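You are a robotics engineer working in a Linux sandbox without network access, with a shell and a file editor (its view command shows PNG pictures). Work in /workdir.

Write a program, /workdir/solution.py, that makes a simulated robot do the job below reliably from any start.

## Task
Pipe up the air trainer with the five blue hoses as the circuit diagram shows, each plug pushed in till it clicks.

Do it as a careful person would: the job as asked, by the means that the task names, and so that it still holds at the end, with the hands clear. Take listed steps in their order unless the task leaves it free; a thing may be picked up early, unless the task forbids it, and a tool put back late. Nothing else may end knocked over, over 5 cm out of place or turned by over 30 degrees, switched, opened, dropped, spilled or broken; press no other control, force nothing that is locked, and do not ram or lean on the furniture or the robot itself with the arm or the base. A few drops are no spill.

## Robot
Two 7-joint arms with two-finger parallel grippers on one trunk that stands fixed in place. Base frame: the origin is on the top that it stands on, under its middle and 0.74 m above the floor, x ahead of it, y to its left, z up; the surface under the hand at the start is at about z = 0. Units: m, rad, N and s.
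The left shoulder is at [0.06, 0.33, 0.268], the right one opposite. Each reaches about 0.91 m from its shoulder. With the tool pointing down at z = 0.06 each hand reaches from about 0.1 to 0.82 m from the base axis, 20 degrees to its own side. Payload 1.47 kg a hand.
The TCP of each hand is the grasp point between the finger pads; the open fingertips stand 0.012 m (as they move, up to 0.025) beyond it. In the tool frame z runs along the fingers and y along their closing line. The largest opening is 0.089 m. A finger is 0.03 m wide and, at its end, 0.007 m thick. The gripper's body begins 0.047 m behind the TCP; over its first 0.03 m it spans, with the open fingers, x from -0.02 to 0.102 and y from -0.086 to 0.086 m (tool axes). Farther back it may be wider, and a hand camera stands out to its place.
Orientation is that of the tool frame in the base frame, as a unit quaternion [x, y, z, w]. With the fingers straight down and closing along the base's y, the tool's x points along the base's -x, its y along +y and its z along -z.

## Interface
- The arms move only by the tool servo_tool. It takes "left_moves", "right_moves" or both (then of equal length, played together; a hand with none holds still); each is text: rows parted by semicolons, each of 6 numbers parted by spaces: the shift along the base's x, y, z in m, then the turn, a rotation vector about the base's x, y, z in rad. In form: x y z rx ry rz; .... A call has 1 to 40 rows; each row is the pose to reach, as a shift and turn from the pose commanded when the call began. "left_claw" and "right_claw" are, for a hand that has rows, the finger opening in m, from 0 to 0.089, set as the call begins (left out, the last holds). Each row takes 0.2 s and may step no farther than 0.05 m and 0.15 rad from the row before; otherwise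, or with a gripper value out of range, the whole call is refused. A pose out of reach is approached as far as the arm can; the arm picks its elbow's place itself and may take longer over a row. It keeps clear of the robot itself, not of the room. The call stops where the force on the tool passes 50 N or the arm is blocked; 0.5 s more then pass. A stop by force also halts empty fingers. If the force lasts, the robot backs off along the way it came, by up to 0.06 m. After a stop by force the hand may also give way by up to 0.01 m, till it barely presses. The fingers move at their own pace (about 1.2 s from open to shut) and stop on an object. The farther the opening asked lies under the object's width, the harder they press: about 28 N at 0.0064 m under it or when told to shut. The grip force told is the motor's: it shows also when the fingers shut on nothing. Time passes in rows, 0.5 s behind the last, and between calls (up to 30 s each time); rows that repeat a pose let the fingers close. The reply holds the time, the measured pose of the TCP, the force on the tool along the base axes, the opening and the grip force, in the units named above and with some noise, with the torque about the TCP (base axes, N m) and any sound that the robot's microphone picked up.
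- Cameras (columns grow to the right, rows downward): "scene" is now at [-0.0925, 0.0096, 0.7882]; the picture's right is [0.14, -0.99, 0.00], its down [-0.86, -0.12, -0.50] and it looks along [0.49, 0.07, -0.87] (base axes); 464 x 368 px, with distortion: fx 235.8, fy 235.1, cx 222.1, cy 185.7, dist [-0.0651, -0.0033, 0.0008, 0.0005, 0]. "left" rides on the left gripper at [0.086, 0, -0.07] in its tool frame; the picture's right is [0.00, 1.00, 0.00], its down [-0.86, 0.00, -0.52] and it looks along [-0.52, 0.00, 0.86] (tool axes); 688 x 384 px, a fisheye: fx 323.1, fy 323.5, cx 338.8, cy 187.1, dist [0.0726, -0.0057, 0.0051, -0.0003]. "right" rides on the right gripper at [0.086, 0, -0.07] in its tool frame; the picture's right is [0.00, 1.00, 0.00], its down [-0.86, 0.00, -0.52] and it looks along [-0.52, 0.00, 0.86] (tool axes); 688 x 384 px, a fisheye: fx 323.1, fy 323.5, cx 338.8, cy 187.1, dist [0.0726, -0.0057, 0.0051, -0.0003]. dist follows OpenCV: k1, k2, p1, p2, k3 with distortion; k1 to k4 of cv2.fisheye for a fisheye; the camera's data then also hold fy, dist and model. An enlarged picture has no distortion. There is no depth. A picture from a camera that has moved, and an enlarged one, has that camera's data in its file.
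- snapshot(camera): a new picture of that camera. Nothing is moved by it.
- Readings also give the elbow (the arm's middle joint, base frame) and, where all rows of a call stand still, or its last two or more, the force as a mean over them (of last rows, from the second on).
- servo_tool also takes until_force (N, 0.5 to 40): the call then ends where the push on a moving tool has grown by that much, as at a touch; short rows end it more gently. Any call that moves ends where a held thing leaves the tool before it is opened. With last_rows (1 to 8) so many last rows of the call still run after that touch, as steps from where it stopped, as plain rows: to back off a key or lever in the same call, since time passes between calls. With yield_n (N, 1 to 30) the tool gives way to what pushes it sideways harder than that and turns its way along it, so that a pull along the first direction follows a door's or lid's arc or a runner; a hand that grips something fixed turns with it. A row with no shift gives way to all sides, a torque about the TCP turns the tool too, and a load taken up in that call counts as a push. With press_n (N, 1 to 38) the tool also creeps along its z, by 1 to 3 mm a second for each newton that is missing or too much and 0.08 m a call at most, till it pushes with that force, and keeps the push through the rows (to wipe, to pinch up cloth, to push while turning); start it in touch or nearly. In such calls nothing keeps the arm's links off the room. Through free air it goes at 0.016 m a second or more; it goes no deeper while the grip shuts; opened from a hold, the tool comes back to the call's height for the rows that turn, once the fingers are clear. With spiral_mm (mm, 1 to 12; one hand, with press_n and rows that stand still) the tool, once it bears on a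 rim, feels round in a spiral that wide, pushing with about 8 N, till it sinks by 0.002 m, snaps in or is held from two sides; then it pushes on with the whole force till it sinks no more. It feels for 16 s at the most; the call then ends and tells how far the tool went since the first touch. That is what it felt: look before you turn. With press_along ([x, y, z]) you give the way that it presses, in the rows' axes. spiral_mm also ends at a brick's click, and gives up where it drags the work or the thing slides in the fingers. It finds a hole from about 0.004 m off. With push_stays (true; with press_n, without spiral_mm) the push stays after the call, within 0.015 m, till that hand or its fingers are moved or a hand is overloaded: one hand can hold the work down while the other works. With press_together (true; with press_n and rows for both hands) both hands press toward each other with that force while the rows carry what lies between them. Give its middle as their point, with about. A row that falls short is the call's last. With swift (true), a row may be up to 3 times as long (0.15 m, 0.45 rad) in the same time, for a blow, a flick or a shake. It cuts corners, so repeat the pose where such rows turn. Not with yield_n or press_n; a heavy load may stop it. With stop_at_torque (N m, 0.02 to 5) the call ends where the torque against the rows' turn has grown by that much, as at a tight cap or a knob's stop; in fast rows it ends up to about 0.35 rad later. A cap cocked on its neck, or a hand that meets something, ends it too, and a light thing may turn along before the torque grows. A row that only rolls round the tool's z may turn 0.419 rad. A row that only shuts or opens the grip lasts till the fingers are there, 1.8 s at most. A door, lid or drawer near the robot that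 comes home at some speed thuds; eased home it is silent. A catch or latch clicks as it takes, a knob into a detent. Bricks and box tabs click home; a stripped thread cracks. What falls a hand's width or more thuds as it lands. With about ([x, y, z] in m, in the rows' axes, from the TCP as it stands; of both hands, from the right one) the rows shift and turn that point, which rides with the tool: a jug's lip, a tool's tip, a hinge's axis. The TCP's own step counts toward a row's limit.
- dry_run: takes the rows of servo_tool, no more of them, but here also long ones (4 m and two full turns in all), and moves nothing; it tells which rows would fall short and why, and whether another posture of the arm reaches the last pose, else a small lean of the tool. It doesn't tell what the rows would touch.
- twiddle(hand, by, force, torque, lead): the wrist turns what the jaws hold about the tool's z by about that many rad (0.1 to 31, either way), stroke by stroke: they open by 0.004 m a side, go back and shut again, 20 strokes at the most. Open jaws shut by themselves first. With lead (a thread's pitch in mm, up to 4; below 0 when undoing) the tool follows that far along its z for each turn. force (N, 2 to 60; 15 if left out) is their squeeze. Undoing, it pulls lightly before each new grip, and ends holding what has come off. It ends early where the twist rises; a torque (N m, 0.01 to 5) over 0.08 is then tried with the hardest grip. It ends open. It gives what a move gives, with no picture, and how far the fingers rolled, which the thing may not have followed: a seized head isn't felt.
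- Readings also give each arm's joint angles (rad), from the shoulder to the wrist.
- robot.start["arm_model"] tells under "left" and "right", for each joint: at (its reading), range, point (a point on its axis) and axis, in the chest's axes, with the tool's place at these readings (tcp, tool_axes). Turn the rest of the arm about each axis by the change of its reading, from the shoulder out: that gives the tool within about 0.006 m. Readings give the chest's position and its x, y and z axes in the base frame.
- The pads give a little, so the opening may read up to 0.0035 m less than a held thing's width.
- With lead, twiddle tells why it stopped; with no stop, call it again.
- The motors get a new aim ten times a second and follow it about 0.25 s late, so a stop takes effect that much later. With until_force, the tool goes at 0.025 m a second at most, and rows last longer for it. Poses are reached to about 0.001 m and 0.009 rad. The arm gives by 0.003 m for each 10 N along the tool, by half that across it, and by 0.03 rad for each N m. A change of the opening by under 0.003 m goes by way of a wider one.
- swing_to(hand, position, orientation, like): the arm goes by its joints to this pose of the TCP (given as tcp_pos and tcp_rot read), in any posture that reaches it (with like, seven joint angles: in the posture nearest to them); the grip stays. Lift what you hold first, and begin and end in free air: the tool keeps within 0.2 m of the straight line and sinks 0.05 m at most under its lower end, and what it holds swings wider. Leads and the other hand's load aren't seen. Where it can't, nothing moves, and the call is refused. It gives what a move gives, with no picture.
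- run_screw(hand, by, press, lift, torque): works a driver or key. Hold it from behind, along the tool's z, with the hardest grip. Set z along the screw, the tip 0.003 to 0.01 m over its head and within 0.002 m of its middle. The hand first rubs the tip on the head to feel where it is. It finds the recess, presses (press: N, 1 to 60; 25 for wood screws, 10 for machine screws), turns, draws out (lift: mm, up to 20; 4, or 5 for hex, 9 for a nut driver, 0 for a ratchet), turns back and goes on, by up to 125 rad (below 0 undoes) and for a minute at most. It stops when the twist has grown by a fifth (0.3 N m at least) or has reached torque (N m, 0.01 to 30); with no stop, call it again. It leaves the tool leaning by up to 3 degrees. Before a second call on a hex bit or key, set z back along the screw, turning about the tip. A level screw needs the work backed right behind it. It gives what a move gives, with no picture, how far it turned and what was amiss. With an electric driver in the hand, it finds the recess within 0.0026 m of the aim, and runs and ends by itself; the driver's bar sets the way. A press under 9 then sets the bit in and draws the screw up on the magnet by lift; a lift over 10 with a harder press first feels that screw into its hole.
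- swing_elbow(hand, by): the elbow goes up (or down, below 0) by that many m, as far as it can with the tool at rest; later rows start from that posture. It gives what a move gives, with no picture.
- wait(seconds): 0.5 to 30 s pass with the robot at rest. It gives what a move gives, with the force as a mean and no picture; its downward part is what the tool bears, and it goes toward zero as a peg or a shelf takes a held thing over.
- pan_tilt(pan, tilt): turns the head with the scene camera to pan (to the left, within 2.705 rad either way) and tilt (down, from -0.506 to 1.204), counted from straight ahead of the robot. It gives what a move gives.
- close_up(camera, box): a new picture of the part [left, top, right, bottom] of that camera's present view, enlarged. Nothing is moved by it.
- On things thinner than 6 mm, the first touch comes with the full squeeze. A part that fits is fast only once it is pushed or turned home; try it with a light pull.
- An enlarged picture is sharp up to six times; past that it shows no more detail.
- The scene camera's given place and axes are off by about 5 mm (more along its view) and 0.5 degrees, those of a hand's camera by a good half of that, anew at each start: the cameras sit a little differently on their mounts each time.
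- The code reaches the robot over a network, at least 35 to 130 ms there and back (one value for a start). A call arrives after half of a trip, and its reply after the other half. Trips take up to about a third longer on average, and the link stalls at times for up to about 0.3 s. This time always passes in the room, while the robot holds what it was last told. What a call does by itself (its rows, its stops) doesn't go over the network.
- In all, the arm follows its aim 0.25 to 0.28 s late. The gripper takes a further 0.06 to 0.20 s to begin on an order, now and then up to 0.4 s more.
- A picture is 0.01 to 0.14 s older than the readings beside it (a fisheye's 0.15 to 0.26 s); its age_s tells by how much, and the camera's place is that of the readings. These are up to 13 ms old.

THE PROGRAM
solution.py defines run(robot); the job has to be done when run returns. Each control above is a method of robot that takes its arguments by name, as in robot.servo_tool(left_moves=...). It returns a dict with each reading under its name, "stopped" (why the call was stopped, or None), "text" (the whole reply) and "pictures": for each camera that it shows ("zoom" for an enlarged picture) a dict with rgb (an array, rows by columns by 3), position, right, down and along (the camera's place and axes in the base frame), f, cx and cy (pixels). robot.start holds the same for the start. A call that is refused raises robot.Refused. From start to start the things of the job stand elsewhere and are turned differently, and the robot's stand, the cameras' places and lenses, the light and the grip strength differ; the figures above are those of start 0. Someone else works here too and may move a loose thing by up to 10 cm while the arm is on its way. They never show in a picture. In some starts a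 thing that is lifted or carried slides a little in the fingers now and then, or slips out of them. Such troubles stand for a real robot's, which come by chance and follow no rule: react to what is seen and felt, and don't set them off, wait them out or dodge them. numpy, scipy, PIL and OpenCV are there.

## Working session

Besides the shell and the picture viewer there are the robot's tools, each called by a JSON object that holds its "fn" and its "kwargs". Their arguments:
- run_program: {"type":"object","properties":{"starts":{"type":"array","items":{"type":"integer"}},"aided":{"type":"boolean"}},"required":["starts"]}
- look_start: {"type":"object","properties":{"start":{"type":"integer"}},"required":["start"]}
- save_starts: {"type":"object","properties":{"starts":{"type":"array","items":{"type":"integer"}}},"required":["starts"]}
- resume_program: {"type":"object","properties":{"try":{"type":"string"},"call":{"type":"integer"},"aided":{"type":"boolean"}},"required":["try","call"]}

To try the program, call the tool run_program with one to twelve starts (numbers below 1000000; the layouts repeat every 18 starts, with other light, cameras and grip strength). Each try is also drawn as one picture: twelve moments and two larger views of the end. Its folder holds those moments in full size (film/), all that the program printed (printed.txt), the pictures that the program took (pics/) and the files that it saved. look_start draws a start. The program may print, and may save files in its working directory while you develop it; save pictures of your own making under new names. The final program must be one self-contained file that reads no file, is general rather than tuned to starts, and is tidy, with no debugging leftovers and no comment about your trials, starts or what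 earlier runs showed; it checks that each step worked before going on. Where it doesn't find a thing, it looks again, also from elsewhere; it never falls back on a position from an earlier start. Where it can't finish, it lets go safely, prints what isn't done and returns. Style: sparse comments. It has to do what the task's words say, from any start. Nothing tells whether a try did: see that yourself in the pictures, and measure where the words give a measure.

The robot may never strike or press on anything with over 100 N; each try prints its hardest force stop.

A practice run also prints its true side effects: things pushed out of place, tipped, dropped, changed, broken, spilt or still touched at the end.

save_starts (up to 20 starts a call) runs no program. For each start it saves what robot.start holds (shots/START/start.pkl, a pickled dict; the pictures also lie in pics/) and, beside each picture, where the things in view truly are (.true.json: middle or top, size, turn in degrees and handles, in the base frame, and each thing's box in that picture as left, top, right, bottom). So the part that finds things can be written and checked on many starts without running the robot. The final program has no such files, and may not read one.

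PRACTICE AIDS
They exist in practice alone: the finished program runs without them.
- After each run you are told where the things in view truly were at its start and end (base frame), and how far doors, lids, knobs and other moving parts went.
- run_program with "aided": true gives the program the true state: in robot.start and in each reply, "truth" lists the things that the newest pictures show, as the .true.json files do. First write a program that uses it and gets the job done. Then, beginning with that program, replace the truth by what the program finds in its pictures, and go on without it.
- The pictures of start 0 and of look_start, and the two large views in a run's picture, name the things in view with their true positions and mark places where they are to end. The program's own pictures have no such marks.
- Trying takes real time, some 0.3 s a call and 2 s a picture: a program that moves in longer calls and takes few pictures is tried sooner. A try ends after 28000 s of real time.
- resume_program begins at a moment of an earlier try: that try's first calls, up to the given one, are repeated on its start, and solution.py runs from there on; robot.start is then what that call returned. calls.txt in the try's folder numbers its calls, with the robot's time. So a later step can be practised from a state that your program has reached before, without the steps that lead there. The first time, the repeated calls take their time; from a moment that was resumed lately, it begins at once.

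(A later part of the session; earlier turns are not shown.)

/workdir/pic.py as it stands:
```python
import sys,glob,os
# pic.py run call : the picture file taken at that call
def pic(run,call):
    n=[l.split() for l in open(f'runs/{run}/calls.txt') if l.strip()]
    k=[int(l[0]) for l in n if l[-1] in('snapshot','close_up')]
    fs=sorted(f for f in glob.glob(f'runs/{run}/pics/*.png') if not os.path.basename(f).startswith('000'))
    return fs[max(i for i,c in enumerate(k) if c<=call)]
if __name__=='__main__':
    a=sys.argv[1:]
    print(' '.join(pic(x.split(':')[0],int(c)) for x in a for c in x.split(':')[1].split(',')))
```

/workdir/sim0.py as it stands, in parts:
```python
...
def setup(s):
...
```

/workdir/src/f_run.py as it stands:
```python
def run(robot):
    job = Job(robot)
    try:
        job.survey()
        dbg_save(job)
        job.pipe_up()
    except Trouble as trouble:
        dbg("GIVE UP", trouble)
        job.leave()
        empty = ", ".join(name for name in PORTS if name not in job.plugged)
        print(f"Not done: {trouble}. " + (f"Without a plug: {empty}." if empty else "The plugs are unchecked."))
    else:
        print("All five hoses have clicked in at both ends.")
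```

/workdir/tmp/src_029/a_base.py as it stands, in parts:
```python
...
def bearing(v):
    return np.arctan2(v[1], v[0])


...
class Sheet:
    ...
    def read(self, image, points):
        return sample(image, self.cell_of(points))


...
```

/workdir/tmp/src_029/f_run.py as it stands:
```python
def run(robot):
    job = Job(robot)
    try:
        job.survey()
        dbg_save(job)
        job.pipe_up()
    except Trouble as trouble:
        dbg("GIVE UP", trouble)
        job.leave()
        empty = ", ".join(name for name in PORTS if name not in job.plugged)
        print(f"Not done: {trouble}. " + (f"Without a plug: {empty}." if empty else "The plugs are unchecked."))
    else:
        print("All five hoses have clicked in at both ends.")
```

```bash
cd /workdir && cat > t24.py <<'EOF'
exec(open('sim0.py').read())
for s in range(18):
    job,th=setup(s); m=job.room
    print(s,*np.round([m.far,m.left,m.right],3),m.board[:2,3].round(3),round(m.far-m.board[0,3],3),round(m.left-0.6-m.board[1,3],3),round(bearing(m.board[:3,0]),2),[round(m.left-t['centre'][1],3) for t in th if t['name']=='air hose' and t['centre'][1]>0.2])
EOF
python3 t24.py; python3 t9.py 8 9 1 | head -30
```

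```text
0 0.73 0.688 -0.504 [0.329 0.129] 0.401 -0.041 0.24 [np.float64(0.073), np.float64(0.149)]
k 8 0.57 [ 0.165 -0.035] 0.32
     taken 0.012 [0. 0. 0.]
  TROUBLE ('supply P2', 'button valve P') there is no room for the hose's loose end
  slow 38
     taken 0.012 [0. 0. 0.]
     approach left main valve X 0.9 0.28 0.7 0.065
     pushed main valve X [0.    0.    0.002]
     insert main valve X True [ 0.     0.    -0.006] [0.9 0.3 1.5]
     taken 0.012 [0. 0. 0.]
     pushed button valve A [ 0.    -0.     0.002]
     insert button valve A True [ 0.    -0.    -0.006] [ 0.6 -0.2  0. ]
  slow 9
     taken 0.012 [0. 0. 0.]
     approach left main valve P 1.0 0.28 0.0 0.063
     pushed main valve P [0.    0.    0.002]
     insert main valve P True [ 0.     0.    -0.006] [0.9 0.3 1.5]
     taken 0.012 [0. 0. 0.]
     pushed supply P1 [0.    0.    0.002]
     insert supply P1 True [ 0.     0.    -0.006] [ 0.6 -0.2  0. ]
     taken 0.012 [0. 0. 0.]
     approach right main valve A -0.9 0.28 0.0 0.07
     pushed main valve A [0.    0.    0.002]
     insert main valve A True [ 0.     0.    -0.006] [ 0.6 -0.2  0. ]
     taken 0.012 [-0.  0.  0.]
     pushed cylinder A [0.    0.    0.002]
     insert cylinder A True [ 0.     0.    -0.006] [0.9 0.3 1.5]
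     taken 0.012 [0. 0. 0.]
     approach right cylinder B -1.2 0.28 0.0 0.07
     pushed cylinder B [0.    0.    0.002]
     insert cylinder B True [ 0.     0.    -0.006] [ 0.6 -0.2  0. ]Traceback (most recent call last):
  File "/workdir/t24.py", line 4, in <module>
    print(s,*np.round([m.far,m.left,m.right],3),m.board[:2,3].round(3),round(m.far-m.board[0,3],3),round(m.left-0.6-m.board[1,3],3),round(bearing(m.board[:3,0]),2),[round(m.left-t['centre'][1],3) for t in th if t['name']=='air hose' and t['centre'][1]>0.2])
                                                ~~~~~~~^^^^^^
TypeError: 'NoneType' object is not subscriptable
```

```bash
cd /workdir; ls; wc -l src/*.py; cat build.sh; cat ed.py; cat mock.sh
```

```text
__pycache__
build.sh
dbg.py
e1.py
ed.py
exp.py
exp2.py
exp3.py
exp4.py
exp5.py
exp6.py
exp7.py
exp8.py
geo.py
hand.py
lg.sh
lib0.py
mkres.sh
mock.sh
mont.py
pic.py
pics
runs
shots
show.py
sim0.py
solution.py
src
start0
survey.py
t1.py
t10.py
t11.py
t12.py
t13.py
t14.py
t15.py
t16.py
t17.py
t18.py
t19.py
t2.py
t20.py
t21.py
t22.py
t23.py
t24.py
t3.py
t4.py
t5.py
t6.py
t7.py
t8.py
t9.py
t9b.py
tmp
tr3.py
  213 src/a_base.py
  354 src/b_arm.py
  175 src/c_board.py
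  138 src/d_plugs.py
  114 src/d_thicket.py
  740 src/e_job.py
   13 src/f_run.py
 1747 total
#!/bin/bash
cat src/[a-e]_*.py dbg.py ${1:-src/f_run.py} > solution.py && python3 -m py_compile solution.py
def sub(f,a,b,n=1):
    s=open(f).read(); assert s.count(a)>=1,(f,a); open(f,'w').write(s.replace(a,b) if n==0 else s.replace(a,b,n))
def cut(f,a,b,new):
    s=open(f).read(); i=s.index(a); j=s.index(b,i) if b else len(s); open(f,'w').write(s[:i]+new+s[j:])
A,B,C,D,E,F=['src/'+n+'.py' for n in ('a_base','b_arm','c_board','d_plugs','e_job','f_run')]
(timeout 550 python3 t9.py 0 18 > tmp/o1.txt 2>&1 &  timeout 550 python3 t9.py 18 36 > tmp/o2.txt 2>&1; wait); grep -c approach tmp/o1.txt tmp/o2.txt; grep -hE "^k|TROUBLE|slow|Error" tmp/o1.txt tmp/o2.txt | grep -B1 -E "TROUBLE|slow|Error" | head -24; grep -h approach tmp/o[12].txt | awk '{print $(NF-2)"/"$(NF-1)}' | sort | uniq -c | xargs; date
```

```bash
cd /workdir; cat src/a_base.py src/b_arm.py
```

```text
"""Pipes up the air trainer as its circuit diagram shows.

The plugs lie flat and the ports face up, so each plug is picked up by its nut
with one hand and passed to the other, which takes the sleeve from behind and
pushes the plug in. The loose end of a hose is laid beside the trainer meanwhile.
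"""
import contextlib
import itertools

import cv2
import numpy as np
from scipy import ndimage
from scipy.optimize import least_squares, minimize
from scipy.spatial import cKDTree
from scipy.spatial.transform import Rotation

UP = np.array([0.0, 0.0, 1.0])
SIDES = {"left": 1, "right": -1}

# The trainer, in its own frame: x away from the operator, y to the left.
PORTS = {
    "cylinder A": (0.075, 0.080), "cylinder B": (0.075, -0.070),
    "supply P1": (0.0, 0.135), "supply P2": (-0.050, 0.135),
    "main valve X": (0.0, 0.035), "main valve P": (0.0, -0.015),
    "main valve A": (0.0, -0.065), "main valve B": (0.0, -0.115),
    "button valve P": (-0.075, 0.050), "button valve A": (-0.075, 0.005),
}
LAYOUT, PORT_Z = np.array(list(PORTS.values())), 0.058
BOARD_HALF, PLATE_Z, BLOCK_Z = np.array([0.115, 0.17]), 0.015, 0.046
BLOCKS = np.array([  # lowest and highest corner: cylinder, supply, main valve, button valve, red button
    [[0.050, -0.157, 0], [0.096, 0.105, BLOCK_Z]], [[-0.082, 0.113, 0], [0.035, 0.157, BLOCK_Z]],
    [[-0.027, -0.165, 0], [0.014, 0.057, BLOCK_Z]], [[-0.106, -0.088, 0], [-0.060, 0.072, BLOCK_Z]],
    [[-0.105, -0.085, 0], [-0.060, -0.040, 0.066]]])
CARD_HALF_WIDTH, CARD_HEIGHT, CARD_LEAN = 0.21, 0.265, 0.5

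# A plug's frame has its origin between sleeve and nut, and x toward the tip.
PLUG_R, SLEEVE, NUT, TIP = 0.006, 0.020, 0.008, 0.020
SEATED_Z, PLUG_TOP = PORT_Z + NUT, PORT_Z + NUT + SLEEVE
HOSE_R, HOSE_LENGTH, TRACE_STEP = 0.002, 0.34, 0.005

FINGER_END = 0.0245
CAMERA_AT = np.array([0.086, 0.0, -0.07])
CAMERA_LOOK = np.array([-0.516, 0.0, 0.856])


class Trouble(Exception):
    """A step did not work."""


class NoWay(Trouble):
    """A hand has no free way to where it should go."""


# ---------------------------------------------------------------- geometry

def unit(v):
    v = np.asarray(v, float)
    return v / np.linalg.norm(v)


def heading(angle):
    return np.array([np.cos(angle), np.sin(angle), 0.0])


def bearing(v):
    return np.arctan2(v[1], v[0])


def wrap(angle):
    return (angle + np.pi) % (2 * np.pi) - np.pi


def turn(vector):
    return cv2.Rodrigues(np.array(vector, float))[0]


def turn_of(matrix):
    return Rotation.from_matrix(matrix).as_rotvec()


def axes(z, toward_x):
    z = unit(z)
    x = unit(np.asarray(toward_x, float) - z * np.dot(toward_x, z))
    return np.column_stack([x, np.cross(z, x), z])


def pose(rotation, position):
    out = np.eye(4)
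    out[:3, :3], out[:3, 3] = rotation, position
    return out


def flat_pose(x, y, yaw, z=0.0):
    return pose(turn(UP * yaw), [x, y, z])


def shifted(frame, by):
    return pose(frame[:3, :3], frame[:3, 3] + by)


def carry(frame, points):
    return np.asarray(points, float) @ frame[:3, :3].T + frame[:3, 3]


def inverse(frame):
    return np.linalg.inv(frame)


def between(a, b, share):
    spin = turn_of(b[:3, :3] @ a[:3, :3].T)
    return pose(turn(spin * share) @ a[:3, :3], a[:3, 3] + (b[:3, 3] - a[:3, 3]) * share)


def gap(a, b):
    """Distance and angle between two frames."""
    return (np.linalg.norm(a[:3, 3] - b[:3, 3]),
            np.linalg.norm(turn_of(b[:3, :3] @ a[:3, :3].T)))


def subdivide(way):
    """The frames after the first, with more of them in between."""
    fine = []
    for a, b in zip(way, way[1:]):
        far, angle = gap(a, b)
        count = int(max(far / 0.05, angle / 0.25)) + 1
        fine += [between(a, b, (i + 1) / count) for i in range(count)]
    return fine


def lens(mount):
    """A hand camera's pose in its tool's frame; mount is how it differs from the nominal one."""
    return pose(axes(CAMERA_LOOK, [0, 1, 0]), CAMERA_AT) @ pose(turn(mount[3:]), mount[:3])


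def looking_from(eye, target, top):
    """The tool's pose for a hand camera at eye that faces target, its picture's top toward top."""
    rotation = axes(np.subtract(target, eye), top) @ axes(CAMERA_LOOK, [1, 0, 0]).T
    return pose(rotation, eye - rotation @ CAMERA_AT)


class View:
    """A picture and its camera, at the given pose or else where the picture says."""

    def __init__(self, picture, camera=None):
        if camera is None:
            camera = pose(axes(picture["along"], picture["right"]), picture["position"])
        self.picture, self.rgb = picture, np.asarray(picture["rgb"])
        self.axes, self.eye = camera[:3, :3], camera[:3, 3]
        self.focal = np.array([picture["f"], picture.get("fy", picture["f"])])
        self.centre = np.array([picture["cx"], picture["cy"]]) - 0.5
        self.fisheye = picture.get("model") == "fisheye"
        self.dist = np.asarray(picture.get("dist", np.zeros(5)), float)

    def project(self, points):
        local = (np.asarray(points, float) - self.eye) @ self.axes
        d = self.dist
        if self.fisheye:
            radius = np.hypot(local[..., 0], local[..., 1]) + 1e-12
            angle = np.arctan2(radius, local[..., 2])
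            a2 = np.minimum(angle, 1.4) ** 2
            bent = angle * (1 + a2 * (d[0] + a2 * (d[1] + a2 * (d[2] + a2 * d[3]))))
            flat = local[..., :2] * (bent / radius)[..., None]
        else:
            flat = local[..., :2] / np.maximum(local[..., 2:], 1e-4)
            x, y = flat[..., 0], flat[..., 1]
            r2 = np.minimum(x * x + y * y, 2.5)
            k = 1 + r2 * (d[0] + r2 * (d[1] + r2 * d[4]))
            flat = np.stack([x * k + 2 * d[2] * x * y + d[3] * (r2 + 2 * x * x),
                             y * k + 2 * d[3] * x * y + d[2] * (r2 + 2 * y * y)], -1)
        return flat * self.focal + self.centre

    def sees(self, points, margin=0):
        uv = self.project(points)
        size = np.array(self.rgb.shape[1::-1]) - 1
        return np.all((uv >= margin) & (uv <= size - margin), -1)

    def box_round(self, points):
        """A square part of the picture that holds the points."""
        uv = self.project(points).reshape(-1, 2)
        size = np.array(self.rgb.shape[1::-1])
        side = min(np.ptp(uv, axis=0).max(), size.min())
        corner = np.clip((uv.min(0) + uv.max(0) - side) / 2, 0, size - side)
        return [int(v) for v in (*corner, *(corner + side))]


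class Sheet:
    """A view redrawn on the x-y plane of a frame; rows run along y, columns along x."""

    def __init__(self, view, frame, half, cell):
        self.frame, self.cell = frame, cell
        self.middle = np.round(np.asarray(half) / cell).astype(int)
        cols, rows = np.meshgrid(np.arange(2 * self.middle[0] + 1), np.arange(2 * self.middle[1] + 1))
        self.points = self.point(np.stack([cols, rows], -1))
        uv = view.project(self.points).astype(np.float32)
        self.rgb = cv2.remap(view.rgb, uv[..., 0], uv[..., 1], cv2.INTER_LINEAR,
                             borderMode=cv2.BORDER_REPLICATE).astype(np.float32)
        self.seen = view.sees(self.points)

    def point(self, cells):
        local = (np.asarray(cells, float) - self.middle) * self.cell
        return local @ self.frame[:3, :2].T + self.frame[:3, 3]

    def cell_of(self, points):
        return (np.asarray(points) - self.frame[:3, 3]) @ self.frame[:3, :2] / self.cell + self.middle

    def read(self, image, points):
        return sample(image, self.cell_of(points))


def sample(image, uv):
    return ndimage.map_coordinates(image, [uv[..., 1], uv[..., 0]], order=1, mode="nearest")


# ---------------------------------------------------------------- arms

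HAND_BALLS = np.array([
    [0, 0, -0.245, 0.055], [0, 0, -0.195, 0.048], [0, 0, -0.15, 0.046],
    [0, 0.018, -0.11, 0.04], [0, -0.018, -0.11, 0.04], [-0.038, 0, -0.097, 0.027],
    [0, 0.03, -0.068, 0.028], [0, -0.03, -0.068, 0.028],
    [0, 0.048, -0.035, 0.02], [0, -0.048, -0.035, 0.02], [0, 0, -0.005, 0.024],
    [0.09, 0, -0.081, 0.021], [0.06, 0, -0.103, 0.012]])
ARM_RADII = np.array([0.07, 0.08, 0.115, 0.085, 0.07, 0.06, 0.07])
BALL_RADII = np.concatenate([ARM_RADII, HAND_BALLS[:, 3]])
ELBOW, FINGERS = 2, len(ARM_RADII) + 10
MOST_FOLDED, MOST_RAKED, ELBOW_BULGE = 3.01, -1.2, 0.133


class Chain:
    """An arm's kinematics, from the model that the robot gives."""

    def __init__(self, model, chest):
        self.zero = np.array(model["at"])
        self.limits = np.array(model["range"]) + [0.07, -0.07]
        self.points = carry(chest, model["point"])
        self.axes = np.array([chest[:3, :3] @ unit(a) for a in model["axis"]])
        tool = Rotation.from_matrix(np.array(model["tool_axes"]).T).as_matrix()
        self.tool = chest @ pose(tool, model["tcp"])
        self.shoulder = self.points[0]

    def forward(self, joints):
        """The tool's pose, the joints' places and the Jacobian."""
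        rotation, shift = np.eye(3), np.zeros(3)
        points, lines = np.empty((7, 3)), np.empty((7, 3))
        for i, (point, axis) in enumerate(zip(self.points, self.axes)):
            points[i], lines[i] = rotation @ point + shift, rotation @ axis
            rotation = rotation @ turn(axis * (joints[i] - self.zero[i]))
            shift = points[i] - rotation @ point
        tool = pose(rotation, shift) @ self.tool
        return tool, points, np.vstack([np.cross(lines, tool[:3, 3] - points).T, 0.3 * lines.T])

    def solve(self, target, seed, swivel=None):
        """Joints that reach target from seed, the third one near swivel if given; else None."""
        joints = np.array(seed, float)
        for step in range(50):
            tool, _, jacobian = self.forward(joints)
            error = np.concatenate([target[:3, 3] - tool[:3, 3],
                                    0.3 * cv2.Rodrigues(target[:3, :3] @ tool[:3, :3].T)[0].ravel()])
            back = jacobian.T @ np.linalg.inv(jacobian @ jacobian.T + 2e-5 * np.eye(6))
            pull = np.zeros(7)
            if swivel is not None and step < 35:
                pull[2] = swivel - joints[2]
            change = back @ (error - jacobian @ pull) + pull
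            joints = np.clip(joints + change * min(1, 0.5 / (np.abs(change).max() + 1e-9)), *self.limits.T)
            if np.abs(change).max() < 2e-3:
                break
        return joints if np.linalg.norm(error) < 1.5e-3 else None

    def posture(self, target, swivel=0.0):
        """The elbow-up joints for target, or None."""
        out = bearing(carry(target, [0, 0, -0.2]) - self.shoulder)
        seed = np.array([out * self.axes[0][2], -0.3, 0, 2.2, 0, 1.2, 0])
        tool = self.forward(seed)[0]
        spin = tool[:3, :3].T @ axes(tool[:3, 2], target[:3, 0])
        roll = np.arctan2(spin[1, 0], spin[0, 0]) * np.sign(self.axes[6] @ self.tool[:3, 2])
        for start in (roll, -np.sign(roll) * 2.7):
            seed[6] = np.clip(start, *self.limits[6])
            joints = self.solve(target, seed, swivel)
            if joints is not None and abs(joints[4]) < 2.2 and joints[5] > 0.15:
                return joints
        return None

    def elbow_y(self, joints):
        return self.forward(joints)[1][3, 1]

    def leaning(self, target, joints):
        """Postures for target from joints on, with the elbow ever farther to the right."""
        found = [joints]
        for _ in range(16):
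            idle = 0.2 * np.linalg.svd(self.forward(joints)[2])[2][-1]
            joints = self.solve(target, min(joints + idle, joints - idle, key=self.elbow_y))
            if joints is None or len(found) > 5:
                break
            if self.elbow_y(joints) < self.elbow_y(found[-1]) - 0.015:
                found.append(joints)
        return found

    def balls(self, joints):
        tool, points, _ = self.forward(joints)
        shoulder, elbow, wrist = points[0], points[3], points[4]
        upper = [shoulder + (elbow - shoulder) * s for s in (0.35, 0.7, 1)]
        fore = [elbow + (wrist - elbow) * s for s in (0.25, 0.5, 0.75, 1)]
        return np.vstack([upper, fore, carry(tool, HAND_BALLS[:, :3])])


class Room:
    """What the arms have to keep clear of."""

    def __init__(self, table):
        self.near, self.far, self.right, self.left = table
        self.board = None
        self.card = None

    def off_board(self, points):
        local = carry(inverse(self.board), points)
        return np.linalg.norm(np.maximum(np.abs(local[..., :2]) - BOARD_HALF, 0), axis=-1)

    def off_card(self, points):
        x, y, z = np.moveaxis(carry(inverse(self.card), points), -1, 0)
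        outside = [np.abs(y) - CARD_HALF_WIDTH, z - CARD_HEIGHT,
                   z * np.sin(CARD_LEAN) - x * np.cos(CARD_LEAN)]
        return np.linalg.norm(np.maximum(outside, 0), axis=0)

    def off_edge(self, points):
        x, y = points[..., 0], points[..., 1]
        return np.min([x - self.near, self.far - x, y - self.right, self.left - y], axis=0)

    def off_parts(self, points):
        """How far points lie from the trainer's blocks and ports."""
        local = carry(inverse(self.board), points)[..., None, :]
        blocks = np.linalg.norm(local - np.clip(local, BLOCKS[:, 0], BLOCKS[:, 1]), axis=-1)
        ports = np.hypot(np.maximum(np.linalg.norm(local[..., :2] - LAYOUT, axis=-1) - 0.008, 0),
                         np.maximum(local[..., 2] - PORT_Z, 0))
        return np.minimum(blocks.min(-1), ports.min(-1))

    def ground(self, points):
        """The height of what is under points, as if all ports held plugs."""
        local = carry(inverse(self.board), points)[..., None, :2]
        blocks = np.all((local > BLOCKS[:, 0, :2]) & (local < BLOCKS[:, 1, :2]), -1) * BLOCKS[:, 1, 2]
        plugs = (np.linalg.norm(local - LAYOUT, axis=-1) < 0.01) * PLUG_TOP
        return np.max([blocks.max(-1), plugs.max(-1), (self.off_board(points) < 0.001) * PLATE_Z], axis=0)

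    def clearance(self, points, radii, board_top):
        x, y, z = points.T
        room = [self.left + 0.01 - y, self.far + 0.01 - x, z + 0.02,
                np.hypot(np.maximum(np.abs(x + 0.02) - 0.03, 0), y) - 0.035]
        if self.board is not None:
            room += [np.hypot(self.off_board(points), np.maximum(z - board_top, 0)), self.off_parts(points)]
        if self.card is not None:
            room.append(self.off_card(points))
        return (np.min(room, axis=0) - radii).min()


class Arm:
    def __init__(self, job, name):
        self.job, self.name, self.side = job, name, SIDES[name]
        start = job.robot.start
        chest = pose(np.array(start["chest axes"]).T, start["chest position"])
        self.chain = Chain(start["arm_model"][name], chest)
        self.mount = np.zeros(6)
        self.other = None
        self.held = None
        self.leash = None

    def reading(self, what):
        return np.asarray(self.job.readings[f"{self.name}_{what}"], float)

    @property
    def pose(self):
        return pose(Rotation.from_quat(self.reading("tcp_rot")).as_matrix(), self.reading("tcp_pos"))

    @property
    def joints(self):
        return self.reading("joint angles")

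    @property
    def width(self):
        return float(self.reading("grip_width"))

    @property
    def overhang(self):
        """How far the held plug is from the fingers' ends, along its hose."""
        return np.linalg.norm(self.held[:3, 3] - UP * FINGER_END)

    def off_wall(self, elbow_y):
        return self.job.room.left - ELBOW_BULGE - elbow_y

    def spares_wall(self, frame, joints):
        """Whether the elbow keeps off the wall in a short move from joints to frame."""
        after = self.chain.solve(frame, joints)
        return after is None or self.off_wall(self.chain.elbow_y(after)) > -0.003

    def clearance(self, joints, board_top=PLATE_Z, with_other=True):
        balls = self.chain.balls(joints)
        least = min(self.job.room.clearance(balls, BALL_RADII, board_top), self.off_wall(balls[ELBOW, 1]))
        hand, radii = balls[len(ARM_RADII):], HAND_BALLS[:, 3]
        for chain in (self.chain, self.other.chain):
            column = np.clip(hand, chain.shoulder * [1, 1, 0], chain.shoulder)
            least = min(least, (np.linalg.norm(hand - column, axis=1) - radii).min() - 0.075)
        if self.leash is not None:
            least = min(least, HOSE_LENGTH - 0.015 - self.overhang - np.linalg.norm(balls[FINGERS] - self.leash))
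        if with_other:
            apart = np.linalg.norm(balls[:, None] - self.other.chain.balls(self.other.joints), axis=2)
            least = min(least, (apart - BALL_RADII - BALL_RADII[:, None]).min())
        return least

    def postures(self, target):
        """Elbow-up joints for target, short of the joints' ends; by the wall, with the elbow leaning away."""
        upright = self.chain.posture(target)
        if upright is None or upright[3] > MOST_FOLDED:
            return []
        if self.off_wall(self.chain.elbow_y(upright)) < 0.05:
            options = sorted(self.chain.leaning(target, upright),
                             key=lambda joints: -min(self.off_wall(self.chain.elbow_y(joints)), 0.025))
        else:
            options = itertools.chain([upright], (self.chain.posture(target, by) for by in (0.6, -0.6, 1.1, -1.1)))
        return (joints for joints in options if joints is not None and joints[1] > MOST_RAKED)

    def posture(self, target, *then, margin=0.005, **how):
        """Joints for target from which the straight way through the further frames is free; else None."""
        for joints in self.postures(target):
            if self.clearance(joints, **how) > margin and self.is_free(then, joints, margin, **how):
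                return joints
        return None

    def is_free(self, frames, joints, margin=0.0, **how):
        for frame in subdivide([self.chain.forward(joints)[0], *frames]):
            joints = self.chain.solve(frame, joints)
            if joints is None or self.clearance(joints, **how) < margin:
                return False
        return True

    def move(self, *frames, claw=None, step=0.04, rest=0, **options):
        """Goes straight through frames, easing in and out, and stands for rest rows."""
        way = [self.pose, *(frames or [self.pose])]
        marks = np.cumsum([0] + [max(far / step, angle / (3.3 * step), 1e-6)
                                 for far, angle in map(gap, way, way[1:])])
        count = int(np.ceil(marks[-1] + 2)) if marks[-1] > 2 else int(np.ceil(marks[-1]))
        pace = np.minimum(np.minimum(np.arange(1, count + 1), np.arange(count, 0, -1)) / 3, 1)
        goals = []
        for mark in np.cumsum(pace) / pace.sum() * marks[-1]:
            i = min(np.searchsorted(marks, mark), len(way) - 1) - 1
            goals.append(between(way[i], way[i + 1], (mark - marks[i]) / (marks[i + 1] - marks[i])))
        goals += [goals[-1]] * rest
        base, heard = way[0], ""
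        if claw is not None:
            options[self.name + "_claw"] = claw
        while goals:
            rows = []
            while goals and len(rows) < 40 and gap(base, goals[0])[1] < 2.8:
                last = goals.pop(0)
                rows.append([*(last[:3, 3] - base[:3, 3]), *turn_of(last[:3, :3] @ base[:3, :3].T)])
            text = "; ".join(" ".join(f"{v:.5f}" for v in row) for row in rows)
            reply = self.job.call("servo_tool", **{self.name + "_moves": text}, **options)
            heard += reply["text"]
            if reply["stopped"]:
                break
            base = last
        return {"stopped": reply["stopped"], "text": heard}

    def go(self, *frames, **options):
        """As move, but the last frame has to be reached."""
        stopped = self.move(*frames, **options)["stopped"]
        far, angle = gap(self.pose, frames[-1])
        if stopped or far > 0.012 or angle > 0.08:
            raise Trouble(f"the {self.name} hand ended {far:.3f} m and {angle:.2f} rad short ({stopped})")

    def settle_on(self, frame, within=0.0005):
        for _ in range(3):
            far, angle = gap(self.pose, frame)
            if far < within and angle < 0.01:
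                return
            self.move(frame, rest=2)

    def grip(self, opening):
        self.move(claw=opening)
        return self.width

    def swing(self, target, joints):
        """Goes to target by the joints; False if the robot finds no way."""
        try:
            reply = self.job.call("swing_to", hand=self.name, position=target[:3, 3].tolist(), like=joints.tolist(),
                                  orientation=Rotation.from_matrix(target[:3, :3]).as_quat().tolist())
        except Trouble:
            return False
        dbg_swing(self, joints)
        if reply["stopped"]:
            raise Trouble(f"the {self.name} arm was stopped ({reply['stopped']})")
        return True

    def glide(self, *frames, **options):
        """As go, for long ways: the elbow is set anew wherever it drifts aside or nears something."""
        way = subdivide([self.pose, *frames])
        while way:
            joints, leg = self.joints, []
            first, floor = joints[2], min(self.clearance(joints) - 0.003, 0.01)
            while way and joints is not None and abs(joints[2] - first) < 0.4 and self.clearance(joints) > floor:
                if not self.spares_wall(way[0], joints):
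                    break
                leg.append(way.pop(0))
                joints = self.chain.solve(leg[-1], joints)
            if leg:
                self.go(*leg, **options)
            here = leg[-1] if leg else self.pose
            better = self.posture(here, *way[:2], margin=0.0) if way else None
            if better is not None and (not leg or np.abs(better - self.joints).max() > 0.3):
                self.follow(self.route(here, better, PLATE_Z) or [], here)
            if not leg and not self.spares_wall(way[0], self.joints):
                raise NoWay(f"the {self.name} elbow is by the wall")

    def route(self, target, goal, board_top):
        """A list of joints that leads freely to goal, over raised places if need be."""
        start = self.joints
        floor = min(0.008, self.clearance(start, board_top) - 0.003, self.clearance(goal, board_top) - 0.003)

        def free(a, b):
            steps = np.linspace(a, b, int(np.abs(b - a).max() / 0.12) + 3)
            lowest = min(self.chain.forward(q)[0][2, 3] for q in (a, b)) - 0.03
            return all(self.clearance(q, board_top) > floor and self.chain.forward(q)[0][2, 3] > lowest
                       for q in steps)

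        def raised(frame, joints, swivel):
            toward = (self.job.home(self)[:3, 3] - frame[:3, 3]) * [1, 1, 0]
            lifts = [UP * 0.12, UP * 0.2 + toward * 0.5, toward + UP * max(0.4 - frame[2, 3], 0)]
            solved = [self.chain.solve(shifted(frame, lift), joints, swivel) for lift in lifts]
            return [[]] + [[q] for q in solved if q is not None]

        # The same place of the elbow, with the shoulder turned half round.
        twin = np.array([wrap(goal[0] + np.pi), -goal[1], wrap(goal[2] + np.pi), *goal[3:]])
        for end in (goal, twin) if abs(twin[2]) < 2.4 else (goal,):
            pairs = itertools.product(enumerate(raised(self.pose, start, end[2])), enumerate(raised(target, end, end[2])))
            for (_, first), (_, second) in sorted(pairs, key=lambda p: p[0][0] + p[1][0]):
                stops = [start, *first, *second, end]
                if all(map(free, stops, stops[1:])):
                    return stops[1:]
        return None

    def follow(self, stops, target):
        """Swings through the stops, in shorter pieces where the robot declines a long one."""
        for joints in stops:
            frame = target if joints is stops[-1] else self.chain.forward(joints)[0]
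            if not self.swing(frame, joints):
                pieces = np.linspace(self.joints, joints, 4)[1:-1]
                if not (all(self.swing(self.chain.forward(q)[0], q) for q in pieces) and self.swing(frame, joints)):
                    return False
        return True

    def travel(self, *targets, then=(), board_top=0.14, margin=0.0):
        """Goes to the first of the targets that has a free way, in a posture fit for the frames that follow."""
        for target in targets:
            goal = self.posture(target, *then, margin=margin)
            stops = None if goal is None else self.route(target, goal, board_top)
            if stops and self.follow(stops, target):
                return
        raise NoWay(f"the {self.name} hand has no free way to {np.round(targets[0][:3, 3], 2)}")

    def view(self, picture):
        return View(picture, self.pose @ lens(self.mount))

    def look(self, points=None):
        """A picture from the hand at rest; an enlarged one of the points, if given."""
        self.job.call("wait", seconds=0.5)
        if points is None:
            return self.view(self.job.call("snapshot", camera=self.name)["pictures"][self.name])
        box = self.view(self.job.robot.start["pictures"][self.name]).box_round(points)
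        return self.view(self.job.call("close_up", camera=self.name, box=box)["pictures"]["zoom"])
```

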